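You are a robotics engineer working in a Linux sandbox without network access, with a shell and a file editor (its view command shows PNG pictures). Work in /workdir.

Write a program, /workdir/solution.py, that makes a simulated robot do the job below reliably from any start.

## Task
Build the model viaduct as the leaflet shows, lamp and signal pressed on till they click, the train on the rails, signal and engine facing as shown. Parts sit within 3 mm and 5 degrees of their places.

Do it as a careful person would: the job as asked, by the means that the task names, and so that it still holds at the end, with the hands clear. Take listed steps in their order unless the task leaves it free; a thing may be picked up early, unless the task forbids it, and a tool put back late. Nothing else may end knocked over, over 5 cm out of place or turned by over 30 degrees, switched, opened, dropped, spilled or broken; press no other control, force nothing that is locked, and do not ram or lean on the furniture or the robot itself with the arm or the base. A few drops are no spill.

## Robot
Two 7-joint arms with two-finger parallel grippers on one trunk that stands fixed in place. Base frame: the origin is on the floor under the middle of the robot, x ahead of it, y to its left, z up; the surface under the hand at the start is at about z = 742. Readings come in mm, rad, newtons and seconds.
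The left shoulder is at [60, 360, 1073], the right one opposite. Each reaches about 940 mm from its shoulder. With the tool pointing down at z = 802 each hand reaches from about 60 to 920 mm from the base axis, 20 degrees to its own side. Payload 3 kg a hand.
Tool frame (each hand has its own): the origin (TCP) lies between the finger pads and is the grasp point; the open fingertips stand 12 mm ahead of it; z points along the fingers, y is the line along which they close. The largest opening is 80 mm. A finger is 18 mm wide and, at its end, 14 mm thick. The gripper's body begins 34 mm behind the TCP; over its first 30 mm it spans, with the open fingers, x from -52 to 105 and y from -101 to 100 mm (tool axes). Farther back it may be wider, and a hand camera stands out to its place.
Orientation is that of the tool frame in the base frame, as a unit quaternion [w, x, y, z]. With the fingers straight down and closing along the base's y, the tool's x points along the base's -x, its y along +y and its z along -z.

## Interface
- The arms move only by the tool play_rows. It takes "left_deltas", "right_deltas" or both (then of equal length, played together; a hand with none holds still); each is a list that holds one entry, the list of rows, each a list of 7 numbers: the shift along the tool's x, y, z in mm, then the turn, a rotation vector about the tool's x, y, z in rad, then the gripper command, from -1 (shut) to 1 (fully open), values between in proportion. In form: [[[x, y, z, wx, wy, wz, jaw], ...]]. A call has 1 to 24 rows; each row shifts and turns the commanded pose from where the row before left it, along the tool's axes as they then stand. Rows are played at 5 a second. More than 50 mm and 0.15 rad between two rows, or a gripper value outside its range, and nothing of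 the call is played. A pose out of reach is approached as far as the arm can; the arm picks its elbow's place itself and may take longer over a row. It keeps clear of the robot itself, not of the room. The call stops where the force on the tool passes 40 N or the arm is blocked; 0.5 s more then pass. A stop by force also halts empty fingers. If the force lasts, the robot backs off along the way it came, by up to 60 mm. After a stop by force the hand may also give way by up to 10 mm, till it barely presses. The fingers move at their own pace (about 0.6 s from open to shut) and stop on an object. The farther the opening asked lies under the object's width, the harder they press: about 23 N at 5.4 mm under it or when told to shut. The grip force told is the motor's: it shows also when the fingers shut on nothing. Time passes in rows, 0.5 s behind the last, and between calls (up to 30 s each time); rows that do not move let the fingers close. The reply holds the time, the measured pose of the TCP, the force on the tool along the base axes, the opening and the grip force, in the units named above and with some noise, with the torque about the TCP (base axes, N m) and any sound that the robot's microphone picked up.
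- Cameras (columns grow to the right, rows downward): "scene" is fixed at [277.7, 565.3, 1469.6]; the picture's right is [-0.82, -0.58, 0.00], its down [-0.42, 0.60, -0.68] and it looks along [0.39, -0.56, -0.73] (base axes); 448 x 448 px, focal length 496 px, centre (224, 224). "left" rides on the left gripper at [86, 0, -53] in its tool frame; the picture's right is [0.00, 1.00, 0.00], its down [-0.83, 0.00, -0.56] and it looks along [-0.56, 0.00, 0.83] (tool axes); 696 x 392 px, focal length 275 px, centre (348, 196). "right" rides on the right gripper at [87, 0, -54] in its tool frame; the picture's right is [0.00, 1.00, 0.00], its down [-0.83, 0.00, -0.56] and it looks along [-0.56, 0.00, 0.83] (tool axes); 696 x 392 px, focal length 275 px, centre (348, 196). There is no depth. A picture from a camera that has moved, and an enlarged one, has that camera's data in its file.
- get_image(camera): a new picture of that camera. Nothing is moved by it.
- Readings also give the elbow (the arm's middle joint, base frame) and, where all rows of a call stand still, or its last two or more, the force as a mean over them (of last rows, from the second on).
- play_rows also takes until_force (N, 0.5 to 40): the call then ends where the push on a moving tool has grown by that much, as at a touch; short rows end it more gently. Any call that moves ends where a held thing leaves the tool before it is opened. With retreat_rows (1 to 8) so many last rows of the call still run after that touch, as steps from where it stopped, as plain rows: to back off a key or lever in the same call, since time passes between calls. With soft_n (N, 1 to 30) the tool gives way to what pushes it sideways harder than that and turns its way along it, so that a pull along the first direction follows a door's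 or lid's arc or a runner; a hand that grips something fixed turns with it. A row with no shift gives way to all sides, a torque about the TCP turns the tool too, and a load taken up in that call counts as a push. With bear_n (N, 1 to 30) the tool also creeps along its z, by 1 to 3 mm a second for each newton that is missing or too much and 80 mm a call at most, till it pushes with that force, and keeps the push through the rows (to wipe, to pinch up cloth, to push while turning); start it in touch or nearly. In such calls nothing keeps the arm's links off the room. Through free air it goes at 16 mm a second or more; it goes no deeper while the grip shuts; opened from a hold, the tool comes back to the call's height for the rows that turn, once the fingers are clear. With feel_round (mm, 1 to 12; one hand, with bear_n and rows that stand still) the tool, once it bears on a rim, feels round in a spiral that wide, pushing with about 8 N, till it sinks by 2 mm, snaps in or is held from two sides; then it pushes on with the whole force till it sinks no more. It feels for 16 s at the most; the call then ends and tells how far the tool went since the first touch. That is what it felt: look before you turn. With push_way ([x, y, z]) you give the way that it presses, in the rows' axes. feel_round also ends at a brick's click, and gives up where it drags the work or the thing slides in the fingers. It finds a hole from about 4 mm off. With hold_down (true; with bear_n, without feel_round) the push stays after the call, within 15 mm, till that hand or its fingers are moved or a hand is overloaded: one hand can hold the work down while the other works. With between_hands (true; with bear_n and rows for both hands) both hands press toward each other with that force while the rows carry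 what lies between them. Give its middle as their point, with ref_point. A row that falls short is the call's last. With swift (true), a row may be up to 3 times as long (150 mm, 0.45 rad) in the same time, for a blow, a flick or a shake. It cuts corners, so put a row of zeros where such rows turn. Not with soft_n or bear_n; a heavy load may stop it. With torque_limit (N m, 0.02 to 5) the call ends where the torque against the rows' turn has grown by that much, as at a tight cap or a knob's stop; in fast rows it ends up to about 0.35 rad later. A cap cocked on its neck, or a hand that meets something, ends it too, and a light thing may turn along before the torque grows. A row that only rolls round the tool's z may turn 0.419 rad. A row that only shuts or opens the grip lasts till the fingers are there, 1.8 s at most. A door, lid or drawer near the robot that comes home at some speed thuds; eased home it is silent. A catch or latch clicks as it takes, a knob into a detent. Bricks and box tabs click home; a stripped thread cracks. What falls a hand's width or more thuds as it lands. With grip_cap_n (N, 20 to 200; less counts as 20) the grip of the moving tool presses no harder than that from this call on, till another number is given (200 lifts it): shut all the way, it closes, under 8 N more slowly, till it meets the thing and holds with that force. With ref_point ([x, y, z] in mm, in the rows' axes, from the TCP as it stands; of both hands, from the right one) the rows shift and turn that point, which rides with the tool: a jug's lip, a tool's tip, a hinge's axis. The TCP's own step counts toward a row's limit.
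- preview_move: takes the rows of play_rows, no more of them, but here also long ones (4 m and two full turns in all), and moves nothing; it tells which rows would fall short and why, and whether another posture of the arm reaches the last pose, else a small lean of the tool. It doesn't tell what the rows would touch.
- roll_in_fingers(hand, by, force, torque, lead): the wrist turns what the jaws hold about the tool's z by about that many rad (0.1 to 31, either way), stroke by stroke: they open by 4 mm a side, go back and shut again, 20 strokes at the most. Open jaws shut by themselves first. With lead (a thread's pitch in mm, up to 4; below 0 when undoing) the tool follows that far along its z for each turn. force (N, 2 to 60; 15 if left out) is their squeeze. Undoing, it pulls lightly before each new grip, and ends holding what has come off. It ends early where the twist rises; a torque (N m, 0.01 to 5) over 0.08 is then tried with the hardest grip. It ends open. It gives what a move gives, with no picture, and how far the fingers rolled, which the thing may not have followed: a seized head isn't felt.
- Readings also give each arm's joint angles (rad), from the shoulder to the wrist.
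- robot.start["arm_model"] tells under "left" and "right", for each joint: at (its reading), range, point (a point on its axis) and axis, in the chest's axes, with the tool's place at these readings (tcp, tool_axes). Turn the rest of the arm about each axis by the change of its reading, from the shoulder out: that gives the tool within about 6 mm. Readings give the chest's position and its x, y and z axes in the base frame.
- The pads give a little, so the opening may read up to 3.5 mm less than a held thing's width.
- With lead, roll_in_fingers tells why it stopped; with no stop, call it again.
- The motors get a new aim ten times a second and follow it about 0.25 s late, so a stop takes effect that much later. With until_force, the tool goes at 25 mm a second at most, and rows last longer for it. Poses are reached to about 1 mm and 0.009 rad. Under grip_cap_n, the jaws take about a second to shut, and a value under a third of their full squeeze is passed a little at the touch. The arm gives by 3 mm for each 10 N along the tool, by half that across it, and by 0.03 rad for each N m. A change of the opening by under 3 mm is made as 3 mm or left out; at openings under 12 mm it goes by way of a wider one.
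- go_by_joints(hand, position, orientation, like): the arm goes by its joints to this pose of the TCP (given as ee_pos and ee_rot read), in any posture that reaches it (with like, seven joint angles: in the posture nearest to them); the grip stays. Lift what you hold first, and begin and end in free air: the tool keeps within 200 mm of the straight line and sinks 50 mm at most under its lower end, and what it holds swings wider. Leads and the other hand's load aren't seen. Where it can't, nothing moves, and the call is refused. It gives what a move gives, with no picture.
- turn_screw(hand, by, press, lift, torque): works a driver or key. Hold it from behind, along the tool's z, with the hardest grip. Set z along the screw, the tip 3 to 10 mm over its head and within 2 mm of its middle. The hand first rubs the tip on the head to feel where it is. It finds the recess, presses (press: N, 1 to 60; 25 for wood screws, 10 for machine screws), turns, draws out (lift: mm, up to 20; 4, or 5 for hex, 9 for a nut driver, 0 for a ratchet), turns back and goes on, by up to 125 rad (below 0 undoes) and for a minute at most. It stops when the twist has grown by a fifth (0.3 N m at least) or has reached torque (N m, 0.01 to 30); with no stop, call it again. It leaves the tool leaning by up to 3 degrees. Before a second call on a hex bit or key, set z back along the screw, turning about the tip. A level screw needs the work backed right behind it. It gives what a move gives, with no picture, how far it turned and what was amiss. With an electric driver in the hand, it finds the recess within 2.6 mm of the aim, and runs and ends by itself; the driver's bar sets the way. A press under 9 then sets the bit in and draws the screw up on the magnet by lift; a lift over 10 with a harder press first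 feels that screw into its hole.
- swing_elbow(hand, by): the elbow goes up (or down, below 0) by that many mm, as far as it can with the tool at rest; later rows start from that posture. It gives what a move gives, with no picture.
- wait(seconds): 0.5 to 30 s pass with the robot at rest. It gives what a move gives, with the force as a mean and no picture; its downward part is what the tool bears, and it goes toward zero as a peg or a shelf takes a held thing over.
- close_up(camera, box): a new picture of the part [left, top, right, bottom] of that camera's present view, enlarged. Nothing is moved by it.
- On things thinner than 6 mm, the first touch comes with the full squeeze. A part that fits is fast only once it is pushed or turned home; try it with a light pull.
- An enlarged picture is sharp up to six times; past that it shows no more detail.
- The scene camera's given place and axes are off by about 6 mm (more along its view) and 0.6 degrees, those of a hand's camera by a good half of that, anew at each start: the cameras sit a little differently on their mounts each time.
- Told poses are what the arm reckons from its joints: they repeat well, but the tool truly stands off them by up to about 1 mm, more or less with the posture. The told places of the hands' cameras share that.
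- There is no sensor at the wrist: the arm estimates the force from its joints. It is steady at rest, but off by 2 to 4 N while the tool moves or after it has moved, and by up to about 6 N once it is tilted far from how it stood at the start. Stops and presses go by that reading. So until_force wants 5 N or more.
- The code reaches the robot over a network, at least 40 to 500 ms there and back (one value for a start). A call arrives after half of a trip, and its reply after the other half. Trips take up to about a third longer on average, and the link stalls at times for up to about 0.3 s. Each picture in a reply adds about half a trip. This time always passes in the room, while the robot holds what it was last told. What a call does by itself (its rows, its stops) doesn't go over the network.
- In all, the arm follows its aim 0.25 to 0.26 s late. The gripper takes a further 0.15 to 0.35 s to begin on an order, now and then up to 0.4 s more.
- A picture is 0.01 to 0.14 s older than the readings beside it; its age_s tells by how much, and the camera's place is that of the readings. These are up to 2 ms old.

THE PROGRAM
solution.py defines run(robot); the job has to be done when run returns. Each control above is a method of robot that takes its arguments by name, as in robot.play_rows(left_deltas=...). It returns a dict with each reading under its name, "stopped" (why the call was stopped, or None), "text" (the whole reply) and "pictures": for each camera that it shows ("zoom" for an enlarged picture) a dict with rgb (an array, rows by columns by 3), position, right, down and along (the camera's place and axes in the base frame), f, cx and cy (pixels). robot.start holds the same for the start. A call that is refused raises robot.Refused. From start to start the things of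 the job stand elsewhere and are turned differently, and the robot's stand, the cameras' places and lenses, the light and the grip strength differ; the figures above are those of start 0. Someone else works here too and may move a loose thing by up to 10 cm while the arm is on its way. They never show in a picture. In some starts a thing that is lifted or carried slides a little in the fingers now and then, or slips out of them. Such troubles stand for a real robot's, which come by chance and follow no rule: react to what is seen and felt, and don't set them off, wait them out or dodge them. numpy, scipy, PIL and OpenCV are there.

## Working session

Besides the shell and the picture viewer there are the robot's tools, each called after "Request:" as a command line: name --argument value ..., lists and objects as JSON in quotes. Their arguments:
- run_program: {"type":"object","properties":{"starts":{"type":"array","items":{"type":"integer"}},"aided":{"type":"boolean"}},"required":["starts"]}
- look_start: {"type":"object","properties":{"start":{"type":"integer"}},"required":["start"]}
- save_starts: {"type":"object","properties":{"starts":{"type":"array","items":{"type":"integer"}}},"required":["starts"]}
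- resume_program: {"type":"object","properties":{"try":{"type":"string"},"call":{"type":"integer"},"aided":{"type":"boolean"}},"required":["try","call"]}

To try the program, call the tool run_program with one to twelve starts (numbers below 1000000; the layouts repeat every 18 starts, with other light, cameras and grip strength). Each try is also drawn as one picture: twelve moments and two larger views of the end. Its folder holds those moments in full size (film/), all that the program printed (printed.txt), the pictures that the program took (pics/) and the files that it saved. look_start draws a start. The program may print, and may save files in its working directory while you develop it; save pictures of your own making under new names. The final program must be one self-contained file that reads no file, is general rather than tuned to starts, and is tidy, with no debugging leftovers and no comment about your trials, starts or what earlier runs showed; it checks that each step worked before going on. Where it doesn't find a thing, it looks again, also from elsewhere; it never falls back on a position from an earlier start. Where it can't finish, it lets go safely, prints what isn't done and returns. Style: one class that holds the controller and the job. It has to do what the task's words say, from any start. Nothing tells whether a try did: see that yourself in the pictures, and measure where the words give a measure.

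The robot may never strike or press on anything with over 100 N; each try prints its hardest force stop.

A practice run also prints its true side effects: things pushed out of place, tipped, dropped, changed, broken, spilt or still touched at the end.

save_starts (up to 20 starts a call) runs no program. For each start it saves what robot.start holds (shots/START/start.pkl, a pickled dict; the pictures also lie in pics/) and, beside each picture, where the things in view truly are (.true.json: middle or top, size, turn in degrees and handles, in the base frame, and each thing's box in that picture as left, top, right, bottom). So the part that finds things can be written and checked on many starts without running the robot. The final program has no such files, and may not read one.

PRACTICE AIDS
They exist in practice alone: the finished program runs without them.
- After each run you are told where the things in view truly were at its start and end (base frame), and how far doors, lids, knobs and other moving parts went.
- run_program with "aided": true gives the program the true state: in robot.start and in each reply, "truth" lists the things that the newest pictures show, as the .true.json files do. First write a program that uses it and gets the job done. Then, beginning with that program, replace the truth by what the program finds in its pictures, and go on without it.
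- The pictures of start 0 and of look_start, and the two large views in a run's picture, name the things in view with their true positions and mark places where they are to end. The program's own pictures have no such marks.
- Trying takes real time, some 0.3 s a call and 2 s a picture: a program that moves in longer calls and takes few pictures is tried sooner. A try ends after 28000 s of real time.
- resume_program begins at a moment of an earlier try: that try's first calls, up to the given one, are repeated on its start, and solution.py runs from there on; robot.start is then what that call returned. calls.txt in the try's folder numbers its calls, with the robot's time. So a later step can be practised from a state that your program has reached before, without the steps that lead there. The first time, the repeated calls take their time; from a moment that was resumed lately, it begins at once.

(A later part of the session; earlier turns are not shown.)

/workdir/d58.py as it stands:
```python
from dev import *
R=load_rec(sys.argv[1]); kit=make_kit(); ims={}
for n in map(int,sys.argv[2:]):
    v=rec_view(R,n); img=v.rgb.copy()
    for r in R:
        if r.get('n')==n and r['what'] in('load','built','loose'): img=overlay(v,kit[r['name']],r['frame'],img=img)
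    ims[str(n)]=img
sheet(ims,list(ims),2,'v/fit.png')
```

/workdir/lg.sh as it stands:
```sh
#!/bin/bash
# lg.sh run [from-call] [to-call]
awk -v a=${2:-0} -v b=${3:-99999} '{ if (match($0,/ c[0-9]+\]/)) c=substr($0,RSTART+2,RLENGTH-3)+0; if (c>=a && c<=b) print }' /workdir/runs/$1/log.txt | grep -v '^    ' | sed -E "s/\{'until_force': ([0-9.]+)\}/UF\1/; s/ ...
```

```bash
cd /workdir && sed -n 1,215p src/50_grasp.py
```

```text
# ---------------------------------------------------------------- grasps and ways

# Per kind, best first: the axis along which the jaws close, the middle of the gripped faces, the width there,
# how far the fingertips reach past that middle, and how far toward the camera a long part is taken off its middle.
GRIPS = {
    'abutment': [(X, (5.45, 0, 76), 13, 9, 0), (Y, (5.45, 0, 76), 35.9, 9, 0), (Y, (-1, 0, 54.5), 44, 8, 0),
                 (X, (-1, 0, 54.5), 30, 8, 0), (Y, (0, 0, 30), 35.8, 8, 0), (X, (0, 0, 30), 23.8, 8, 0)],
    'pier': [(Y, (0, 0, 54.5), 44, 9, 0), (X, (0, 0, 54.5), 28, 9, 0),
             (Y, (0, 0, 30), 35.8, 7, 0), (X, (0, 0, 30), 19.8, 9, 0)],
    'hut': [(X, (0, 0, 17), 30, 8, 0), (Y, (0, 0, 17), 20.5, 8, 0)],
    'arch': [(Y, (0, 0, 34), 36, 10, 0), (X, (0, 0, 27), 69, 8, 0),
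             (Y, (0, 0, 27), 36, 9, 24), (Y, (0, 0, 27), 36, 9, -24)],
    'deck': [(Y, (0, 0, 10), 58.2, 7, 18), (Y, (0, 0, 10), 58.2, 7, 0), (Y, (0, 0, 10), 58.2, 7, 34)],
    'track': [(Y, (0, 0, 7), 24.2, 2.2, 30), (Y, (0, 0, 7), 24.2, 2.2, 45), (Y, (0, 0, 7), 24.2, 2.2, 15)],
    'parapet': [(Y, (0, 0, 15.5), 8.2, 3, 18), (Y, (0, 0, 15.5), 8.2, 3, 34), (Y, (0, 0, 15.5), 8.2, 3, 0)],
    'wagon': [(Y, (0, 0, 19), 23.9, 6, 0), (X, (0, 0, 18), 44.4, 6, 0)],
    'engine': [(Y, (-3, 0, 20), 24.2, 7, 0), (X, (0, 0, 20), 53.5, 7, 0)],
}
POST_WIDTH = 4.6
MOST_ROLL = 0.55
RELIEF_CORNER = np.array([-100, -900])


def make_grasp(frame, width, cost, from_top=False):
    """A grasp: the tool's pose in the part's frame, the width held, the opening to come and go with, and a cost.

    'taking' is the tool's pose before the fingers shut; it differs where they are to turn the part as they do.
    """
    return SimpleNamespace(frame=frame, taking=frame, width=width, opening=min(80, max(17, round(width + 9))),
                           cost=cost, from_top=from_top)


def grasp_from(axis, angle, middle, width, depth, ahead=0, cost=0.0):
    """The grasp that closes along an axis and comes from an angle about it off the part's top."""
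    approach = turn(axis, angle) @ -Z
    rotation = np.column_stack([np.cross(axis, approach), axis, approach])
    cosine = max(abs(approach[2]), np.hypot(*approach[:2]))
    tips = (middle + ahead * np.sign(rotation[0, 0]) * X
            + approach * (depth - 9 * np.sqrt(max(0, 1 - cosine ** 2))) / cosine)
    return make_grasp(pose(tips - 12 * approach, rotation), width, cost, approach[2] < -0.85)


def grasps_of(kind, frame):
    """The usual grasps of a part, which now has the given pose, in which the hand touches it with the pads alone."""
    grasps = [grasp_from(side * axis, side * angle, middle, width, depth, ahead, 0.4 * rank)
              for rank, (axis, middle, width, depth, ahead) in enumerate(GRIPS.get(kind.name, ()))
              for side in (1, -1) for angle in range(0, 360, 15)]
    if kind.name in POSTS:
        grasps += [grasp_from(turn(Z, heading) @ Y, angle, 27 * Z, POST_WIDTH, 10.2)
                   for heading in range(0, 360, 45) for angle in (0, -15, 15, -30, 30)]
        if frame[2, 2] < 0.7:
            grasps += grasps_of_lying_post(frame[2, :3])
    return [grasp for grasp in grasps if gap_between(HAND_BODY, grasp.frame, kind.skin, 4) > 3
            and gap_between(fingers(round(grasp.width) + 3), grasp.frame, kind.skin, 1) > 0.05]


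def grasps_of_lying_post(up):
    """By the shaft, by the foot, and askew by the shaft so that the post swings round between the pads."""
    grasps = []
    for axis, side in product(unit(np.cross(Z, up)) * [[1], [-1]], (1, -1)):
        grasps += [grasp_from(axis, side * angle, 6 * Z, 15, 4) for angle in (45, 60, 75, 90)]
        for angle, z in product((*range(54, 67, 3), 75, 90), (26, 30, 34)):
            grasps.append(grasp_from(axis, side * angle, z * Z, POST_WIDTH, 3.6))
            grasps[-1].opening += 22 * (angle < 70)
        for angle, skew in product((60, 70, 80), (-60, -45, -30, 30, 45, 60)):
            grasp = grasp_from(axis, side * angle, 29 * Z, POST_WIDTH, 3.6, cost=9 + abs(skew) / 12)
            grasp.taking = twisted(grasp.frame, np.r_[0, 0, 0, np.radians(skew) * up], 29 * Z)
            grasp.opening = round(24 + 0.6 * abs(skew))
            grasps.append(grasp)
    return grasps


def pinches_of(kind):
    """Makeshift grasps: between any two opposite faces, from all round, anywhere along the part, deep and shallow."""
    grasps, fine = [], face_samples(kind.solids, kind.planes, 2.0)
    for axis, angle in product((X, Y, Z), range(0, 360, 5)):
        approach = turn(axis, angle) @ np.roll(axis, 1)
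        rotation = np.column_stack([np.cross(axis, approach), axis, approach])
        skin, faces, facing = kind.skin @ rotation, fine.points @ rotation, fine.normals @ axis
        for lever in (0, -4, 4, -8, 8, -13, 13, -20, 20, -30, 30, -42, 42, -54, 54):
            x = kind.centre @ rotation[:, 0] + lever
            strip, near = skin[np.abs(skin[:, 0] - x) < 10], np.abs(faces[:, 0] - x) < 8.5
            flanks = [faces[near & (sign * facing > 0.95)] for sign in (-1, 1)]
            for tips in strip[:, 2].min() + np.array([5, 9, 14, 20, 28]) if len(strip) else ():
                sides = np.sort(strip[strip[:, 2] < tips + 0.5, 1])[[0, -1]]
                touched = [flank[(np.abs(flank[:, 1] - y) < 1) & (np.abs(flank[:, 2] - tips + 10) < 9.5)]
                           for flank, y in zip(flanks, sides)]
                area, width = 4 * min(map(len, touched)), sides[1] - sides[0]
                if area > 20 and width < 72 and np.linalg.norm((touched[0].mean(0) - touched[1].mean(0))[::2]) < 4:
                    frame = pose(rotation @ (x, sides.mean(), tips - 12), rotation)
                    reach = np.linalg.norm((touched[0].mean(0) - kind.centre @ rotation)[::2])
                    grasps += [make_grasp(tool, width, 1.5 + reach / 25 + 120 / area)
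                               for tool in (frame, frame * (-1, -1, 1, 1))]
    return grasps


def ways_to_lie(kind):
    """The poses, about the origin, in which a part can safely be left on the table."""
    return [rest @ twin for rest in kind.rests for twin in kind.symmetry[:1 if abs(rest[2, 2]) > 0.9 else None]
            if (kind.corners @ rest[2, :3]).max() + rest[2, 3] < 100]


def best_for_each_move(kind, grasps, costs):
    """The best few grasps for each move between places, given by their rows of costs, and the part's ways to lie."""
    lying = [posture_costs(kind, shifted(rest, TABLE_Z * Z), grasps) for rest in ways_to_lie(kind)]
    own = np.array([grasp.cost for grasp in grasps])
    totals = (a + b + own for a, b in combinations([*costs, *lying], 2))
    return [grasps[i] for i in sorted({i for total in totals for i in np.argsort(total)[:4] if np.isfinite(total[i])})]


def way_off(tool):
    """The direction nearest to straight up in which the open fingers slide off a part."""
    return unit(Z - tool[:3, 1] * tool[2, 1])


def crowding(tool, opening, cloud):
    """What it costs that the hand comes near the cloud on its way down to a pose; infinite if it may touch."""
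    cost = 0.0
    for form, least, ample, rises in ((HAND_BODY, 3, 15, (0, 30)), (fingers(opening), 0.3, 5, (0, 12, 28))):
        gap = ample
        for rise in rises:
            gap = gap_between(form, shifted(tool, rise * way_off(tool)), cloud, gap)
            if gap < least:
                return np.inf
        cost += 4 * (1 - gap / ample) ** 2
    return cost


def share_hidden(tree, lens, points):
    """The share of the points that a cloud, given as a search tree, hides from a lens."""
    rays = lens + np.linspace(0, 0.8, 28)[:, None, None] * (points - lens)
    return np.isfinite(tree.query(rays, distance_upper_bound=2.8)[0]).any(0).mean()


def tools_for(frame, grasps):
    return frame @ np.array([grasp.frame for grasp in grasps]).reshape(-1, 4, 4)


def posture_costs(kind, frame, grasps):
    """What it costs, per grasp, that the hand leans and comes near the table; infinite where that goes too far."""
    tools = tools_for(frame, grasps)
    lean = np.degrees(np.arccos((-tools[:, 2, 2]).clip(-1, 1)))
    sunk = min(0, height_over_table(kind, frame))
    headroom = height_over_table(HAND_BODY, tools) - sunk
    fair = (lean < 68) & (np.abs(tools[:, 2, 1]) < MOST_ROLL) & (headroom > 3.5)
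    for i in np.flatnonzero(fair):
        fair[i] = height_over_table(fingers(grasps[i].opening), tools[i]) - sunk > 0.3
    return np.where(fair, (lean / 25) ** 2 + 4 * (1 - headroom / 15).clip(0) ** 2, np.inf)


def reach_costs(arm, tools):
    """What it costs that the arm nears its limits or twists its forearm, at and above tool poses; may be infinite."""
    angles, room, joints = solve_arm(arm, np.concatenate([tools, tools + 50 * np.outer([0, 0, 1, 0], [0, 0, 0, 1])]))
    room = np.where(joints[:, 5, 0] > 270, room, -1).reshape(2, -1).min(0)
    twist = np.abs(angles[:, 4]).reshape(2, -1).max(0)
    return np.where(room > 0.06, 3 * (1 - room / 0.35).clip(0) ** 2 + 12 * (twist - 1.1).clip(0) ** 2, np.inf)


def grasp_costs(arms, kind, frame, grasps, cloud, seating=False):
    """The cost, per hand and grasp, of taking or leaving a part at a pose; infinite where that can't be done.

    For seating a part the camera also has to see it from just above that pose.
    """
    tools = tools_for(frame, grasps)
    costs = np.tile(posture_costs(kind, frame, grasps), (len(arms), 1))
    fair = np.isfinite(costs[0])
    if not fair.any():
        return costs
    costs[:, fair] += [reach_costs(arm, tools[fair]) for arm in arms]
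    cloud = cloud[np.linalg.norm(cloud - frame[:3, 3], axis=1) < 330 + kind.radius]
    tree = cKDTree(cloud) if seating else None
    skin = apply(shifted(frame, 12 * Z), kind.faces.points[::len(kind.faces.points) // 24])
    cloud = np.vstack([cloud, apply(frame, kind.skin)])
    for i in np.flatnonzero(np.isfinite(costs).any(0)):
        costs[:, i] += crowding(tools[i], grasps[i].opening, cloud)
        if seating and np.isfinite(costs[:, i]).any():
            costs[:, i] += 12 * share_hidden(tree, apply(tools[i], LENS) + 12 * Z, skin) ** 2
    return costs


def seating_cost(kind, grasp):
    """What it costs to seat a part with a grasp: train and posts are best held with the jaws across the viaduct."""
    across = grasp.frame[1, 1] ** 2
    if kind.name in POSTS:
        return 7 * (1 - across) if grasp.from_top else np.inf
    return np.inf if kind.name in TRAIN and across < 0.9 else 0


def stages_at(spot, kind, frame, cloud):
    """The poses in which a part, which now has the given pose, could be left at a spot."""
    if kind.name in POSTS:
        as_it_lies = shifted(frame, -np.r_[apply(frame, kind.centre)[:2], TABLE_Z + height_over_table(kind, frame)])
        rests = [kind.rests[0], as_it_lies] if frame[2, 2] < 0.7 else kind.rests[:1]
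    else:
        rests = ways_to_lie(kind)
    stages = [pose(spot, turn(Z, heading)) @ rest for rest in rests for heading in range(0, 360, 30)]
    return [stage for stage in stages
            if gap_between(kind, stage, cloud, 20) >= 20 and apply(stage, kind.corners)[:, 0].min() > 330]


def part_way(start, end, share, spin=0):
    """The pose at a share of the straight way between two, with so many more full rolls of the tool on all of it."""
    rotation = Rotation.from_rotvec(share * rotation_between(start, end)).as_matrix()
    return pose(start[:3, 3] + share * (end[:3, 3] - start[:3, 3]),
                rotation @ start[:3, :3] @ turn(Z, share * 360 * spin))


def turn_on_way(start, end, spin):
    rotation = rotation_between(start, end)
    roll = 2 * np.pi * spin * unit(start[:3, 2] + end[:3, 2])
    return np.linalg.norm(rotation + roll) + 2 * abs(spin) * np.linalg.norm(np.cross(rotation, start[:3, 2]))


def line(start, end, step=40.0, spin=0):
    """Poses, a row apart, from one pose to another; the first and the last row are gentler."""
```

```bash
cd /workdir && W=170 ./lg.sh 035_start64 305 730 | grep -v "play\|review\|built\|site" ; W=170 ./lg.sh 035_start64 703 730
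```

```text
[c309] closely arch [ 949.8 -184.9 760. ] 3 [0.0, 0.07] <946.3,-208.4,759.9 yaw91.8 tilt88.8>
[c312] straighten right None
[c352] closely arch [ 792.4 -120.7 865.8] 4 [0.0, 0.15] <784.8,-73.6,860.4 yaw80.6 tilt111.1>
[c363] closely arch [801.7 -67.6 864. ] 4 [0.0, 0.17] <788.1,-53.3,862.5 yaw-95.7 tilt111.6>
[c363] MISHAP the arch is nowhere to be seen
[c363] state 414
[c373] closely arch [788. -61.3 825. ] 4 [0.0, 0.0, 0.21] <790.0,-21.9,775.9 yaw21.8 tilt91.3>
[c391] closely arch [790.3 -49. 793.2] 4 [0.0, 0.22] <791.0,-21.9,773.7 yaw-107.1 tilt86.5>
[c400] closely arch [804.2 -3. 866.1] 4 [0.0, 0.17] <793.3,-48.7,774.4 yaw175.4 tilt68.5>
[c403] straighten right None
[c420] straighten left None
[c445] closely arch [ 792.5 -115.6 865.9] 4 [0.0, 0.16] <786.9,-127.7,846.4 yaw82.4 tilt2.0>
[c454] closely arch [814.1 -56.2 775.9] 4 [0.0, 0.23] <830.8,-5.0,852.2 yaw89.2 tilt88.2>
[c454] MISHAP the arch is nowhere to be seen
[c455] state 422
[c464] closely arch [788. -61.3 825. ] 4 [0.0, 0.0, 0.32] <783.7,-75.3,788.7 yaw-94.6 tilt110.8>
[c464] state 422
[c464] PLAN arch right cost 28.65 w 36.00 lean 1 20 from <783.7,-75.3,788.7 yaw-94.6 tilt110.8> to <459.0,0.0,774.5 yaw0.0 tilt89.9>
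[c467] loose v134 arch 0.33 <784.0,-73.7,790.1 yaw-94.5 tilt112.0> d [0.6 1.4 1. ] [-1.2 -0.3 -0.9]
[c467] better 0.33 <784.0,-73.7,790.1 yaw-94.5 tilt112.0>
[c467] MISHAP the arch is not where it was
[c468] state 429
[c477] closely arch [785.9 -56.7 781.6] 4 [0.0, 0.2] <790.0,-28.8,789.3 yaw-112.7 tilt88.9>
[c494] closely arch [ 926.1 -117.7 760. ] 3 [0.0, 0.08] <962.9,-107.0,759.7 yaw76.5 tilt90.6>
[c497] straighten right None
[c535] closely arch [807.2 37.4 866.2] 4 [0.0, 0.35] <793.9,-48.8,775.4 yaw177.7 tilt68.6>
[c535] state 450
[c535] PLAN arch right cost 12.48 w 36.00 lean 44 25 from <793.9,-48.8,775.4 yaw177.7 tilt68.6> to slot
[c538] straighten left None
[c541] loose v161 arch 0.11 <797.6,-47.4,775.7 yaw-176.7 tilt70.0> d [ 3.2 -0.3 -0.2] [-0.1 -1.4 5.2]
[c541] better 0.11 <797.6,-47.4,775.7 yaw-176.7 tilt70.0>
[c541] MISHAP the arch is not where it was
[c542] state 450
[c551] closely arch [775.7 -45.2 782.7] 4 [0.0, 0.15] <809.8,-52.6,791.2 yaw-113.8 tilt89.5>
[c569] closely arch [ 787.8 -148.1 880.6] 4 [0.0, 0.12] <781.5,-144.8,876.1 yaw83.8 tilt68.6>
[c586] straighten left None
[c610] closely arch [813.3 53. 880.6] 4 [0.0, 0.1] <828.9,16.3,852.2 yaw-98.1 tilt22.9>
[c620] closely arch [898.7 347.6 792.5] 4 [0.0, 0.02] <850.2,348.6,773.2 yaw105.1 tilt89.7>
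[c620] MISHAP the arch is nowhere to be seen
[c621] state 475
[c624] straighten left None
[c633] closely arch [775.7 -45.2 782.7] 4 [0.0, 0.17] <788.6,-97.5,826.8 yaw-96.2 tilt20.7>
[c644] straighten right None
[c676] closely arch [ 761. -125.9 880.4] 4 [0.0, 0.26] <810.0,-52.2,775.2 yaw-95.1 tilt90.1>
[c676] MISHAP the arch is nowhere to be seen
[c676] state 475
[c686] closely arch [775.7 -45.2 782.7] 4 [0.0, 0.16] <789.9,-75.0,861.0 yaw87.4 tilt112.9>
[c703] closely arch [791.9 20.8 865.4] 3 [0.0, 0.32] <790.2,-28.9,789.0 yaw-98.0 tilt87.9>
[c703] state 475
[c703] PLAN arch right cost 26.87 w 36.00 lean 3 5 from <790.2,-28.9,789.0 yaw-98.0 tilt87.9> to <444.0,-72.7,774.5 yaw-60.0 tilt89.9>
[c706] straighten left None
[c708] loose v222 arch 0.33 <789.6,-32.1,789.0 yaw-97.5 tilt88.4> d [-0.4 -3.2 -0.2] [ 0.5 -0.1 0.6]
[c708] better 0.33 <789.6,-32.1,789.0 yaw-97.5 tilt88.4>
[c715] load v223 arch 0.06 <444.3,-72.5,798.7 yaw-53.7 tilt88.7> d [-0.3 0.2 -0.1] [-1.2 -0.9 -0.1]
[c715] MISHAP the arch has shifted in the fingers
[c723] rss 475 cpu 1480.54
[c703] closely arch [791.9 20.8 865.4] 3 [0.0, 0.32] <790.2,-28.9,789.0 yaw-98.0 tilt87.9>
[c703] state 475
[c703] PLAN arch right cost 26.87 w 36.00 lean 3 5 from <790.2,-28.9,789.0 yaw-98.0 tilt87.9> to <444.0,-72.7,774.5 yaw-60.0 tilt89.9>
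[c704] play l 16 t=2782 [ 384.3 482.6 1061.9] err [4.3 2.6 1.9] 0.34 F [0.8, -0.3, -1.7] gap 45.10 el 1299 
[c705] play l 1 t=2783 [ 383.5 483. 1061.8] err [0.1 1.3 0.8] 0.34 F [0.7, -0.3, -1.7] gap 45.10 el 1300 
[c706] straighten left None
[c707] play r 17 t=2790 [786.8 -53.7 867. ] err [-0.3 0.4 -0.4] 0.30 F [0.5, -0.1, 0.3] gap 44.90 el 1164 
[c708] loose v222 arch 0.33 <789.6,-32.1,789.0 yaw-97.5 tilt88.4> d [-0.4 -3.2 -0.2] [ 0.5 -0.1 0.6]
[c708] better 0.33 <789.6,-32.1,789.0 yaw-97.5 tilt88.4>
[c709] play r 4 UF10 t=2793 [785.6 -57.3 851.9] err [-1. 0.3 -0.3] 0.21 F [0.4, -0.4, 0.8] gap 44.90 el 1160 
[c710] play r 9 UF7 t=2796 [785.4 -57.5 816.8] err [-1.2 0.1 -0.4] 0.21 F [0.1, 0.0, 0.8] gap 44.90 el 1142 
[c711] play r 1 t=2797 [785.5 -57.5 817.1] err [-1.1 0.1 -0.1] 0.27 F [0.3, -0.1, 1.1] gap 36.00 el 1142 
[c712] play r 5 t=2799 [785.4 -57.3 842.3] err [-0.8 0.2 0.1] 0.27 F [-0.9, -0.6, 0.3] gap 36.00 el 1155 
[c713] play r 24 t=2805 [544.9 -80.6 821. ] err [ 0.3 -0.9 -0.1] 0.32 F [0.2, 0.3, -1.1] gap 36.00 el 1321 
[c714] play r 7 t=2807 [457.1 -96.1 826.5] err [-0.1 -0.5 -0.4] 0.27 F [-0.5, -0.3, -1.2] gap 36.00 el 1355 
[c715] load v223 arch 0.06 <444.3,-72.5,798.7 yaw-53.7 tilt88.7> d [-0.3 0.2 -0.1] [-1.2 -0.9 -0.1]
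[c715] MISHAP the arch has shifted in the fingers
[c716] play r 5 t=2809 [457.3 -96.1 851.8] err [ 0.1 -0.3 0.1] 0.32 F [-0.4, -0.7, -0.8] gap 36.00 el 1366 
[c717] play r 19 t=2815 [509.4 179.8 847. ] err [-1. -0.2 0.1] 0.19 F [0.0, 0.2, 0.0] gap 36.00 el 1236 
[c718] play r 24 UF6 t=2819 [511.2 179.8 805.9] err [ 0.9 -0.2 0. ] 0.12 F [-1.0, 0.3, 0.5] gap 36.00 el 1214 STOP18
[c719] play r 1 t=2821 [511.2 179.8 805.8] err [ 0.9 -0.2 -0.1] 0.12 F [-0.8, 0.7, 0.5] gap 45.10 el 1213 
[c720] play r 7 t=2823 [510.6 179.8 850.9] err [-0. -0.1 0. ] 0.12 F [0.3, 0.1, -0.5] gap 45.10 el 1237 
[c721] play r 7 t=2825 [511. 179.6 895.5] err [ 0.4 -0.3 -0.4] 0.12 F [-0.1, -0.7, 0.2] gap 45.10 el 1254 
[c722] play r 24 t=2830 [ 397.8 -396.7 1038.4] err [ 1.2 -0.4 -0.8] 0.29 F [0.1, 0.2, 0.2] gap 45.10 el 1377 
[c723] play r 4 t=2832 [ 380.9 -480.5 1059.7] err [ 0.9 -0.5 -0.3] 0.26 F [-0.1, -0.3, 1.0] gap 45.10 el 1375 
[c723] rss 475 cpu 1480.54
```

```bash
cd /workdir && W=190 ./lg.sh 035_start67 600 680 | grep -v "review"; cat runs/035_start67/printed.txt | tail -5
```

```text
[c600] play r 24 t=1414 [435.1 11.1 821.8] err [0.2 0.9 0.8] 0.47 F [0.0, -1.0, -3.2] gap 3.40 el 1167 
[c601] play r 2 t=1415 [434.7 10.2 800.5] err [-0.2 -0. 0.4] 0.56 F [-0.9, -1.8, -3.0] gap 3.40 el 1155 
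[c602] load v128 lamp 0.64 <429.2,0.1,765.1 yaw-119.6 tilt0.4> d [ 0.5 -0.1 0.1] [-0.1 -0. 0. ]
[c603] play r 5 UF10 t=1417 [434.8 10. 783.8] err [ 0.4 -0.3 -0.2] 0.52 F [-0.7, -3.0, -3.6] gap 3.40 el 1143 
[c604] play r 13 UF5 t=1420 [434.8 10.1 774.1] err [ 0.4 -0.2 0. ] 0.52 F [-0.7, -2.2, -3.0] gap 2.90 el 1136 STOP11
[c605] play r 1 t=1421 [434.8 10.1 774.1] err [ 0.4 -0.2 0. ] 0.52 F [-0.6, -2.4, -3.4] gap 63.20 el 1136 
[c606] play r 7 t=1423 [435.1 10.8 819.2] err [0.5 0.6 0.1] 0.52 F [-0.2, -1.5, -5.2] gap 63.20 el 1166 
[c606] state 330
[c606] PLAN lamp left cost 1.57 w 4.60 lean 15 15 from <429.5,-0.4,740.0 yaw-119.5 tilt0.2> to slot
[c607] play r 18 t=1428 [ 382.4 -477.9 1064. ] err [2.4 2.1 4. ] 0.57 F [1.1, 0.3, 0.8] gap 63.20 el 1358 
[c608] play r 1 t=1429 [ 382.5 -477.9 1063.9] err [1. 0.9 0.8] 0.57 F [1.1, 0.2, 0.7] gap 63.20 el 1358 
[c609] straighten right None
[c610] play l 18 t=1435 [425.9 -0.4 820.7] err [-4. -1.1 -0. ] 0.40 F [-0.3, -1.0, -1.3] gap 17.10 el 1325 
[c611] loose v129 lamp 0.83 <429.2,0.8,739.8 yaw-118.7 tilt0.2> d [-0.2 1.2 -0.2] [0.1 0.1 0.8]
[c612] play l 4 UF10 t=1437 [429.1 2.2 805.9] err [-0.6 0.4 0.4] 0.65 F [-0.9, -2.0, -0.6] gap 17.10 el 1316 
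[c613] play l 10 UF7 t=1439 [428.9 1.5 771. ] err [-0.8 -0.3 0.5] 0.32 F [-1.1, -0.7, -1.8] gap 17.10 el 1296 
[c614] play l 1 t=1440 [428.9 1.5 771.1] err [-0.8 -0.3 0.6] 0.32 F [-1.3, -0.8, -1.8] gap 3.80 el 1296 
[c615] play l 5 t=1442 [428.9 1.8 795.4] err [-0.5 0.1 -0.4] 0.29 F [-1.0, -1.8, -2.6] gap 3.80 el 1313 
[c616] play l 24 t=1448 [613.8 133.4 918.1] err [ 0.9 -1.2 -0.4] 0.62 F [-2.1, -1.4, -2.7] gap 3.80 el 1339 
[c617] load v130 lamp 0.93 <613.2,133.6,886.9 yaw-94.1 tilt0.1> d [ 0.1 -0. 0.4] [-0.2 -0. 0. ]
[c617] site v130 asm 0.72 <640.8,32.0,742.6 yaw-93.8 tilt0.2> d [-0.3 0.4 -0.2] [-0.2 0. -0.3]
[c618] play l 7 t=1450 [669.1 132. 911.6] err [ 0.6 -1.5 -1.1] 0.43 F [-0.6, -1.0, 0.6] gap 3.80 el 1307 
[c619] play l 5 UF10 t=1452 [668.6 132.3 900.6] err [ 0.4 -0.8 -0.6] 0.76 F [0.4, -1.2, -0.5] gap 3.80 el 1304 
[c620] load v131 lamp 0.93 <668.1,132.7,869.5 yaw-94.2 tilt0.2> d [-0. 0. -0.] [ 0.1 -0.1 -0.1]
[c620] site v131 asm 0.78 <640.1,32.5,742.2 yaw-94.0 tilt0.1> d [-0. 0. 0.1] [-0.1 -0.1 -0.1]
[c620] miss [1. 1.1 0.3]
[c621] play l 1 UF10 t=1453 [669.2 133.5 898. ] err [-0. -0.7 -1.4] 0.73 F [0.3, -1.6, -0.5] gap 3.80 el 1302 
[c622] play l 14 UF6 t=1457 [670.2 134.1 888.3] err [ 1. -0.1 0. ] 0.73 F [0.2, -2.2, 0.3] gap 3.80 el 1299 STOP14
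[c622] landed 0.38
[c623] play l 6 UF25 t=1459 [669.8 133.7 886.9] err [ 1.2 -0.5 2.6] 0.62 F [1.0, -2.1, 5.6] gap 3.80 el 1297 heard: snap
[c623] press 4 [-0.7 0. 0. ] [ 0.4 -0.4 -1.4]
[c624] play l 1 t=1460 [669.9 133.7 886.9] err [ 0.7 -0.5 0.5] 0.71 F [0.4, -1.8, 2.4] gap 3.80 el 1298 
[c624] pressed True -1.40
[c625] play l 1 t=1461 [670. 133.8 885.8] err [ 0.5 -0.2 -0.8] 0.36 F [0.4, -1.8, 0.5] gap 16.70 el 1298 
[c626] play l 7 t=1463 [670.4 134. 931. ] err [ 0.8 0.1 -0.3] 0.36 F [-1.6, -2.6, -3.3] gap 16.70 el 1316 
[c627] built v132 lamp 0.98 <669.3,133.9,856.0 yaw-94.1 tilt0.2> d [ 0.2 0.3 -0.2] [-0.2 -0.1 0.1]
[c627] state 330
[c627] PLAN signal right cost 20.40 w 4.60 lean 29 66 from <595.4,-126.3,750.1 yaw2.2 tilt95.3> to <432.8,0.0,740.0 yaw0.0 tilt0.0>
[c628] play r 1 t=1468 [ 380.1 -479.7 1060.7] err [-0.3 -0.2 0.4] 0.51 F [0.7, -1.0, -1.3] gap 39.10 el 1375 
[c629] play l 15 t=1471 [ 381.9 480.8 1061.4] err [1.9 0.8 1.4] 0.43 F [1.7, -1.8, -1.4] gap 16.70 el 1374 
[c630] play r 19 t=1476 [ 594.9 -166. 807.9] err [-2. 0.1 0.4] 0.57 F [2.0, -1.5, 2.0] gap 39.10 el 1309 
[c631] loose v133 signal 0.03 <592.4,-122.0,750.4 yaw7.6 tilt95.5> d [-0.4 4.2 0.1] [ 0.2 -0.3 5.5]
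[c631] better 0.03 <592.4,-122.0,750.4 yaw7.6 tilt95.5>
[c631] MISHAP the signal is not where it was
[c632] play r 7 t=1478 [ 594.6 -165.8 852.2] err [-1.2 0.2 -0.5] 0.63 F [2.0, -2.0, -0.9] gap 39.10 el 1331 
[c632] state 330
[c633] play r 15 t=1482 [ 532.4 -154.8 1005.7] err [ 0.6 -0.6 0.3] 0.45 F [2.6, -1.8, -0.1] gap 39.10 el 1381 
[c635] play r 14 t=1486 [ 594.2 -168.7 1012.3] err [ 1.4 -0.4 0.3] 0.43 F [-0.2, -1.5, -2.9] gap 39.10 el 1364 
[c637] play r 14 t=1489 [ 598. -154.2 1012.5] err [ 0.6 -0.2 0.2] 0.58 F [0.3, -1.1, -1.3] gap 39.10 el 1386 
[c638] site v135 asm 0.65 <640.8,31.0,742.5 yaw-94.0 tilt0.7> d [ 0. -0.1 0.1] [-0.1 -0.2 0.1]
[c638] built v134 hut 0.62 <601.3,103.2,752.3 yaw-93.4 tilt1.1> d [-0. -0.6 0.6] [-0.7 0.6 0.6]
[c638] built v134 parapet 0.64 <618.1,34.0,851.4 yaw-94.1 tilt0.5> d [-0.2 0.6 0.2] [ 0.4 -0. -0.1]
[c638] built v134 parapet 0.75 <660.8,30.2,851.5 yaw-94.0 tilt0.1> d [-0.2 -0.2 -0.1] [ 0.3 0.5 -0. ]
[c638] found signal 0.75 <528.1,-59.8,751.0 yaw-14.1 tilt96.8>
[c638] state 340
[c638] PLAN signal left cost 50.22 w 4.60 lean 27 27 from <528.1,-59.8,751.0 yaw-14.1 tilt96.8> to <356.6,-13.5,748.5 yaw-134.1 tilt96.8>
[c639] play l 1 t=1521 [ 381.9 480.5 1061.7] err [0.9 0.2 1.1] 0.47 F [1.9, -0.5, -1.5] gap 59.90 el 1374 
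[c640] play r 24 t=1527 [ 391.8 -461.9 1057. ] err [-0.5 -0.3 -0.3] 0.90 F [2.7, -0.5, -1.5] gap 39.10 el 1374 
[c641] play r 2 t=1528 [ 379.7 -479.8 1059.5] err [-0.3 0.2 -0.5] 0.47 F [2.6, 0.3, -1.8] gap 39.10 el 1373 
[c642] play l 19 t=1532 [528.5 -28.8 807.7] err [-2.9 -0.5 -0.1] 0.52 F [0.2, -2.6, -2.2] gap 59.90 el 1292 
[c643] loose v137 signal 0.74 <528.3,-59.1,751.8 yaw-14.2 tilt97.6> d [0.2 0.6 0.4] [-0.8 0.2 -0.1]
[c643] better 0.74 <528.3,-59.1,751.8 yaw-14.2 tilt97.6>
[c644] play l 4 UF10 t=1535 [531.3 -27.3 793.3] err [-0.7 -0.1 0.1] 0.54 F [1.3, -2.8, -0.8] gap 59.90 el 1281 
[c645] play l 10 UF7 t=1536 [530.9 -28.2 782.4] err [-1. -0.9 0. ] 0.52 F [0.8, -1.8, 0.3] gap 59.80 el 1274 STOP5
[c646] play l 7 UF7 t=1538 [531.2 -27.5 782.3] err [-0.7 -0.2 0. ] 0.72 F [-0.1, -1.8, 0.6] gap 59.90 el 1273 STOP3
[c646] MISHAP the fingers met something on their way to the signal
[c647] play l 7 t=1540 [531.5 -26.8 827. ] err [-0.8 0.1 -0.3] 0.63 F [-0.5, -2.7, -3.8] gap 59.90 el 1302 
[c647] state 340
[c648] play l 16 t=1544 [ 381.9 480.4 1060.9] err [1.9 0.4 0.9] 0.47 F [1.8, -1.0, 0.7] gap 59.90 el 1370 
[c649] play r 12 t=1547 [ 476.2 -56.8 1005.1] err [-0.1 0.5 -0.3] 0.64 F [1.8, -2.3, -1.0] gap 39.10 el 1380 
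[c651] play r 14 t=1550 [ 537.9 -44.5 1012.4] err [ 0.4 -0.1 0.4] 0.64 F [0.2, -0.3, -2.0] gap 39.10 el 1366 
[c653] play r 14 t=1554 [ 535.9 -29.5 1011.8] err [ 0.2 -0. -0.5] 0.49 F [0.4, -0.5, -1.2] gap 39.10 el 1387 
[c654] site v138 asm 0.64 <641.5,31.1,742.1 yaw-93.8 tilt0.8> d [ 0. 0.1 -0. ] [-0.1 -0. -0. ]
[c654] built v139 hut 0.65 <601.6,103.5,751.3 yaw-93.3 tilt1.4> d [-0.4 -0.2 0.1] [-1. 0.3 0.5]
[c654] built v139 track 0.76 <640.5,32.5,852.7 yaw-94.3 tilt0.8> d [0.4 0.7 0.7] [-0.3 0.3 -0.4]
[c654] built v139 parapet 0.82 <618.3,31.0,851.6 yaw-94.2 tilt1.1> d [-0.5 -2.1 0.7] [-0.1 -0.3 -0.3]
[c654] built v139 parapet 0.79 <662.0,30.7,850.7 yaw-94.1 tilt1.1> d [ 0.4 0.3 -0.6] [ 0. -0.3 -0.3]
[c655] play r 24 t=1569 [528. -32. 919.8] err [-1. 0.9 0.1] 0.40 F [0.9, -0.1, 1.2] gap 39.10 el 1355 
[c656] play r 15 t=1572 [524.5 -34.9 862.9] err [-0.4 0.1 -0. ] 0.34 F [2.8, -1.2, 0.6] gap 39.10 el 1326 
[c658] play r 12 t=1576 [531.3 -28.9 863.9] err [0. 0.2 0.8] 0.54 F [0.4, -1.3, -0.8] gap 39.10 el 1322 
[c660] play r 21 t=1581 [533.2 -34. 863.1] err [-0.2 -0.1 -0. ] 0.27 F [2.8, -2.1, 0.2] gap 39.10 el 1328 
[c662] play r 24 t=1587 [519.5 -38.4 861.8] err [0.2 0.5 0.4] 0.39 F [2.5, -0.2, 0.4] gap 39.10 el 1343 
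[c663] play r 21 t=1592 [507.3 -42.8 860.5] err [0.2 0.3 0.5] 0.60 F [2.0, -1.2, -0.7] gap 39.10 el 1344 
[c664] closely signal [531.4 -31.9 747.3] 4 [0.0, 0.81] <528.3,-59.4,752.1 yaw-14.0 tilt97.2>
[c664] state 340
[c664] PLAN signal left cost 51.28 w 4.60 lean 27 27 from <528.3,-59.4,752.1 yaw-14.0 tilt97.2> to <406.6,-43.5,748.8 yaw-134.0 tilt97.2>
[c665] play r 24 t=1627 [ 429.4 -309.7 987.4] err [-0.4 -0.7 -0.2] 0.64 F [2.6, -1.2, -1.0] gap 39.10 el 1353 
[c666] play r 15 t=1631 [ 380.3 -479.8 1059.6] err [ 0.3 0.2 -0.4] 0.53 F [0.3, -1.2, 0.3] gap 39.10 el 1304 
[c667] play r 1 t=1632 [ 380.4 -479.7 1059.5] err [ 0.3 0.2 -0.3] 0.51 F [0.7, -1.3, 0.4] gap 39.10 el 1305 
[c668] straighten right None
[c669] play l 19 t=1638 [530.2 -28. 808.9] err [-1.4 -0.1 0.2] 0.47 F [-0.4, -1.6, -1.4] gap 59.90 el 1291 
[c670] loose v145 signal 0.76 <527.8,-58.7,751.9 yaw-13.9 tilt97.3> d [-0.6 0.7 -0.3] [0.1 1. 0. ]
[c671] play l 4 UF10 t=1640 [530.7 -27.1 793.5] err [-0.7 -0.2 0.1] 0.60 F [0.1, -0.5, -2.2] gap 59.90 el 1282 
[c672] play l 10 UF7 t=1642 [529.9 -27.5 782.5] err [-1.4 -0.5 0. ] 0.60 F [-0.1, 0.4, -3.7] gap 59.80 el 1274 STOP5
[c673] play l 7 UF7 t=1643 [529.8 -27.3 782.5] err [-1.5 -0.3 0. ] 0.66 F [-1.0, 0.3, -2.0] gap 59.90 el 1274 STOP3
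[c673] MISHAP the fingers met something on their way to the signal
[c674] play l 7 t=1645 [531.7 -26.3 826.8] err [ 0. 0.3 -0.7] 0.58 F [1.9, -1.9, -1.2] gap 59.90 el 1302 
[c674] state 340
[c675] play l 16 t=1649 [ 381.9 480.4 1059.9] err [ 1.9 0.4 -0.1] 0.58 F [0.4, -2.6, 0.2] gap 59.90 el 1371 
[c676] play r 12 t=1652 [ 491.8 -77.4 1005. ] err [ 0.1 0.4 -0.4] 0.33 F [0.9, -1.3, -1.0] gap 39.10 el 1380 
[c678] play r 14 t=1656 [ 541.7 -40.4 1011.3] err [ 0. -0.2 -0.7] 0.26 F [0.1, -1.1, -3.0] gap 39.10 el 1375 
[c680] play r 24 t=1664 [ 536.4 -33.2 1011.9] err [ 0. -0.2 -0.1] 0.30 F [1.1, -0.6, -1.5] gap 39.10 el 1387 
Gave up: the fingers met something on their way to the signal. Not built in: signal, wagon, engine.
```

View /workdir/runs/035_start67/film.png

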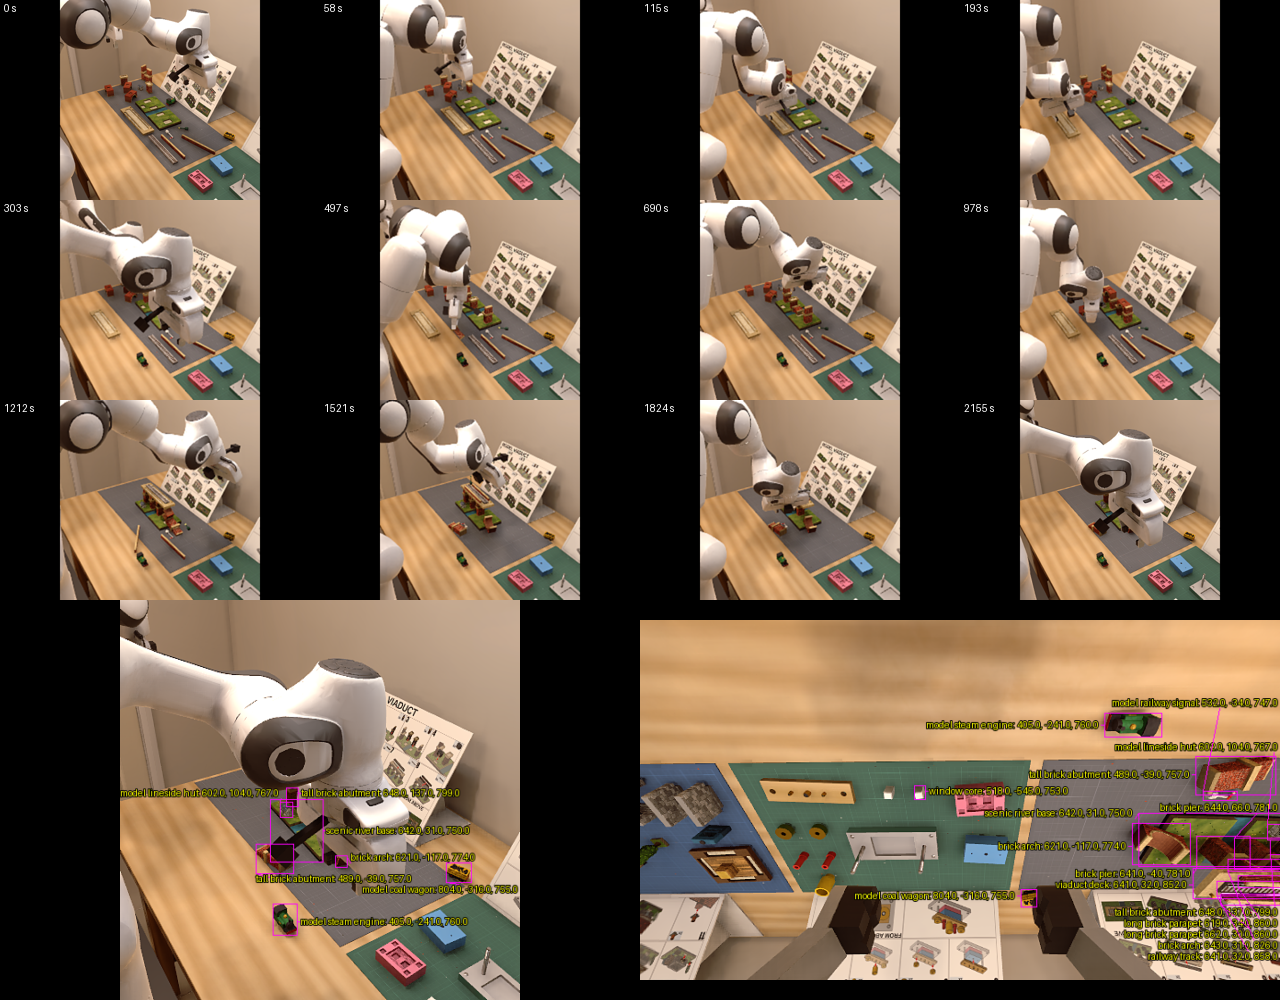

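```bash
cd /workdir && export OMP_NUM_THREADS=1 OPENBLAS_NUM_THREADS=1 && ls runs/035_start67 && python d58.py 035_start67 133 134 135 137 139 145; grep -n "found\|WORLD\|world" runs/035_start67/log.txt | head -30
```

```text
calls.txt
film
film.png
log.txt
pics
printed.txt
rec.pkl
solution.py
30:[67s c47] found track 0.85 <514.5,-215.5,742.7 yaw89.6 tilt0.6>
31:[69s c47] found deck 0.82 <519.1,24.3,742.4 yaw-90.1 tilt0.5>
32:[69s c47] found arch 0.79 <621.3,321.7,741.9 yaw52.6 tilt0.5>
33:[69s c47] found arch 0.72 <516.4,347.7,741.8 yaw80.9 tilt0.3>
34:[69s c47] found arch 0.70 <592.6,225.1,741.3 yaw30.9 tilt0.3>
35:[92s c47] found parapet 0.89 <557.8,-230.3,741.9 yaw91.1 tilt1.7>
36:[93s c47] found parapet 0.89 <656.2,-277.3,742.6 yaw106.7 tilt1.0>
37:[94s c47] found lamp 0.86 <688.3,-166.6,750.3 yaw-45.5 tilt94.0>
38:[94s c47] found pier 0.81 <636.3,398.6,742.4 yaw79.1 tilt0.2>
39:[94s c47] found abutment 0.79 <769.0,334.0,742.2 yaw7.9 tilt0.3>
40:[94s c47] found pier 0.74 <718.2,241.0,742.3 yaw176.5 tilt0.8>
41:[94s c47] found abutment 0.74 <776.0,395.9,742.1 yaw108.8 tilt0.0>
42:[95s c47] found signal 0.71 <595.6,-126.9,750.0 yaw2.6 tilt95.7>
43:[95s c47] found wagon 0.63 <802.5,-315.4,742.2 yaw114.4 tilt1.7>
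44:[95s c47] found hut 0.61 <690.0,294.9,742.0 yaw103.2 tilt0.3>
45:[95s c47] found engine 0.50 <751.8,62.6,741.9 yaw4.3 tilt0.7>
46:[95s c47] world [ 469. -345.  799.  415.] []
74:[148s c64] found deck 0.86 <519.3,24.2,742.9 yaw-90.1 tilt0.2>
573:[1153s c464] found parapet 0.84 <456.8,-100.6,741.9 yaw56.2 tilt2.4>
605:[1217s c500] found lamp 0.82 <690.7,-171.9,750.7 yaw-102.8 tilt94.4>
787:[1492s c638] found signal 0.75 <528.1,-59.8,751.0 yaw-14.1 tilt96.8>
```

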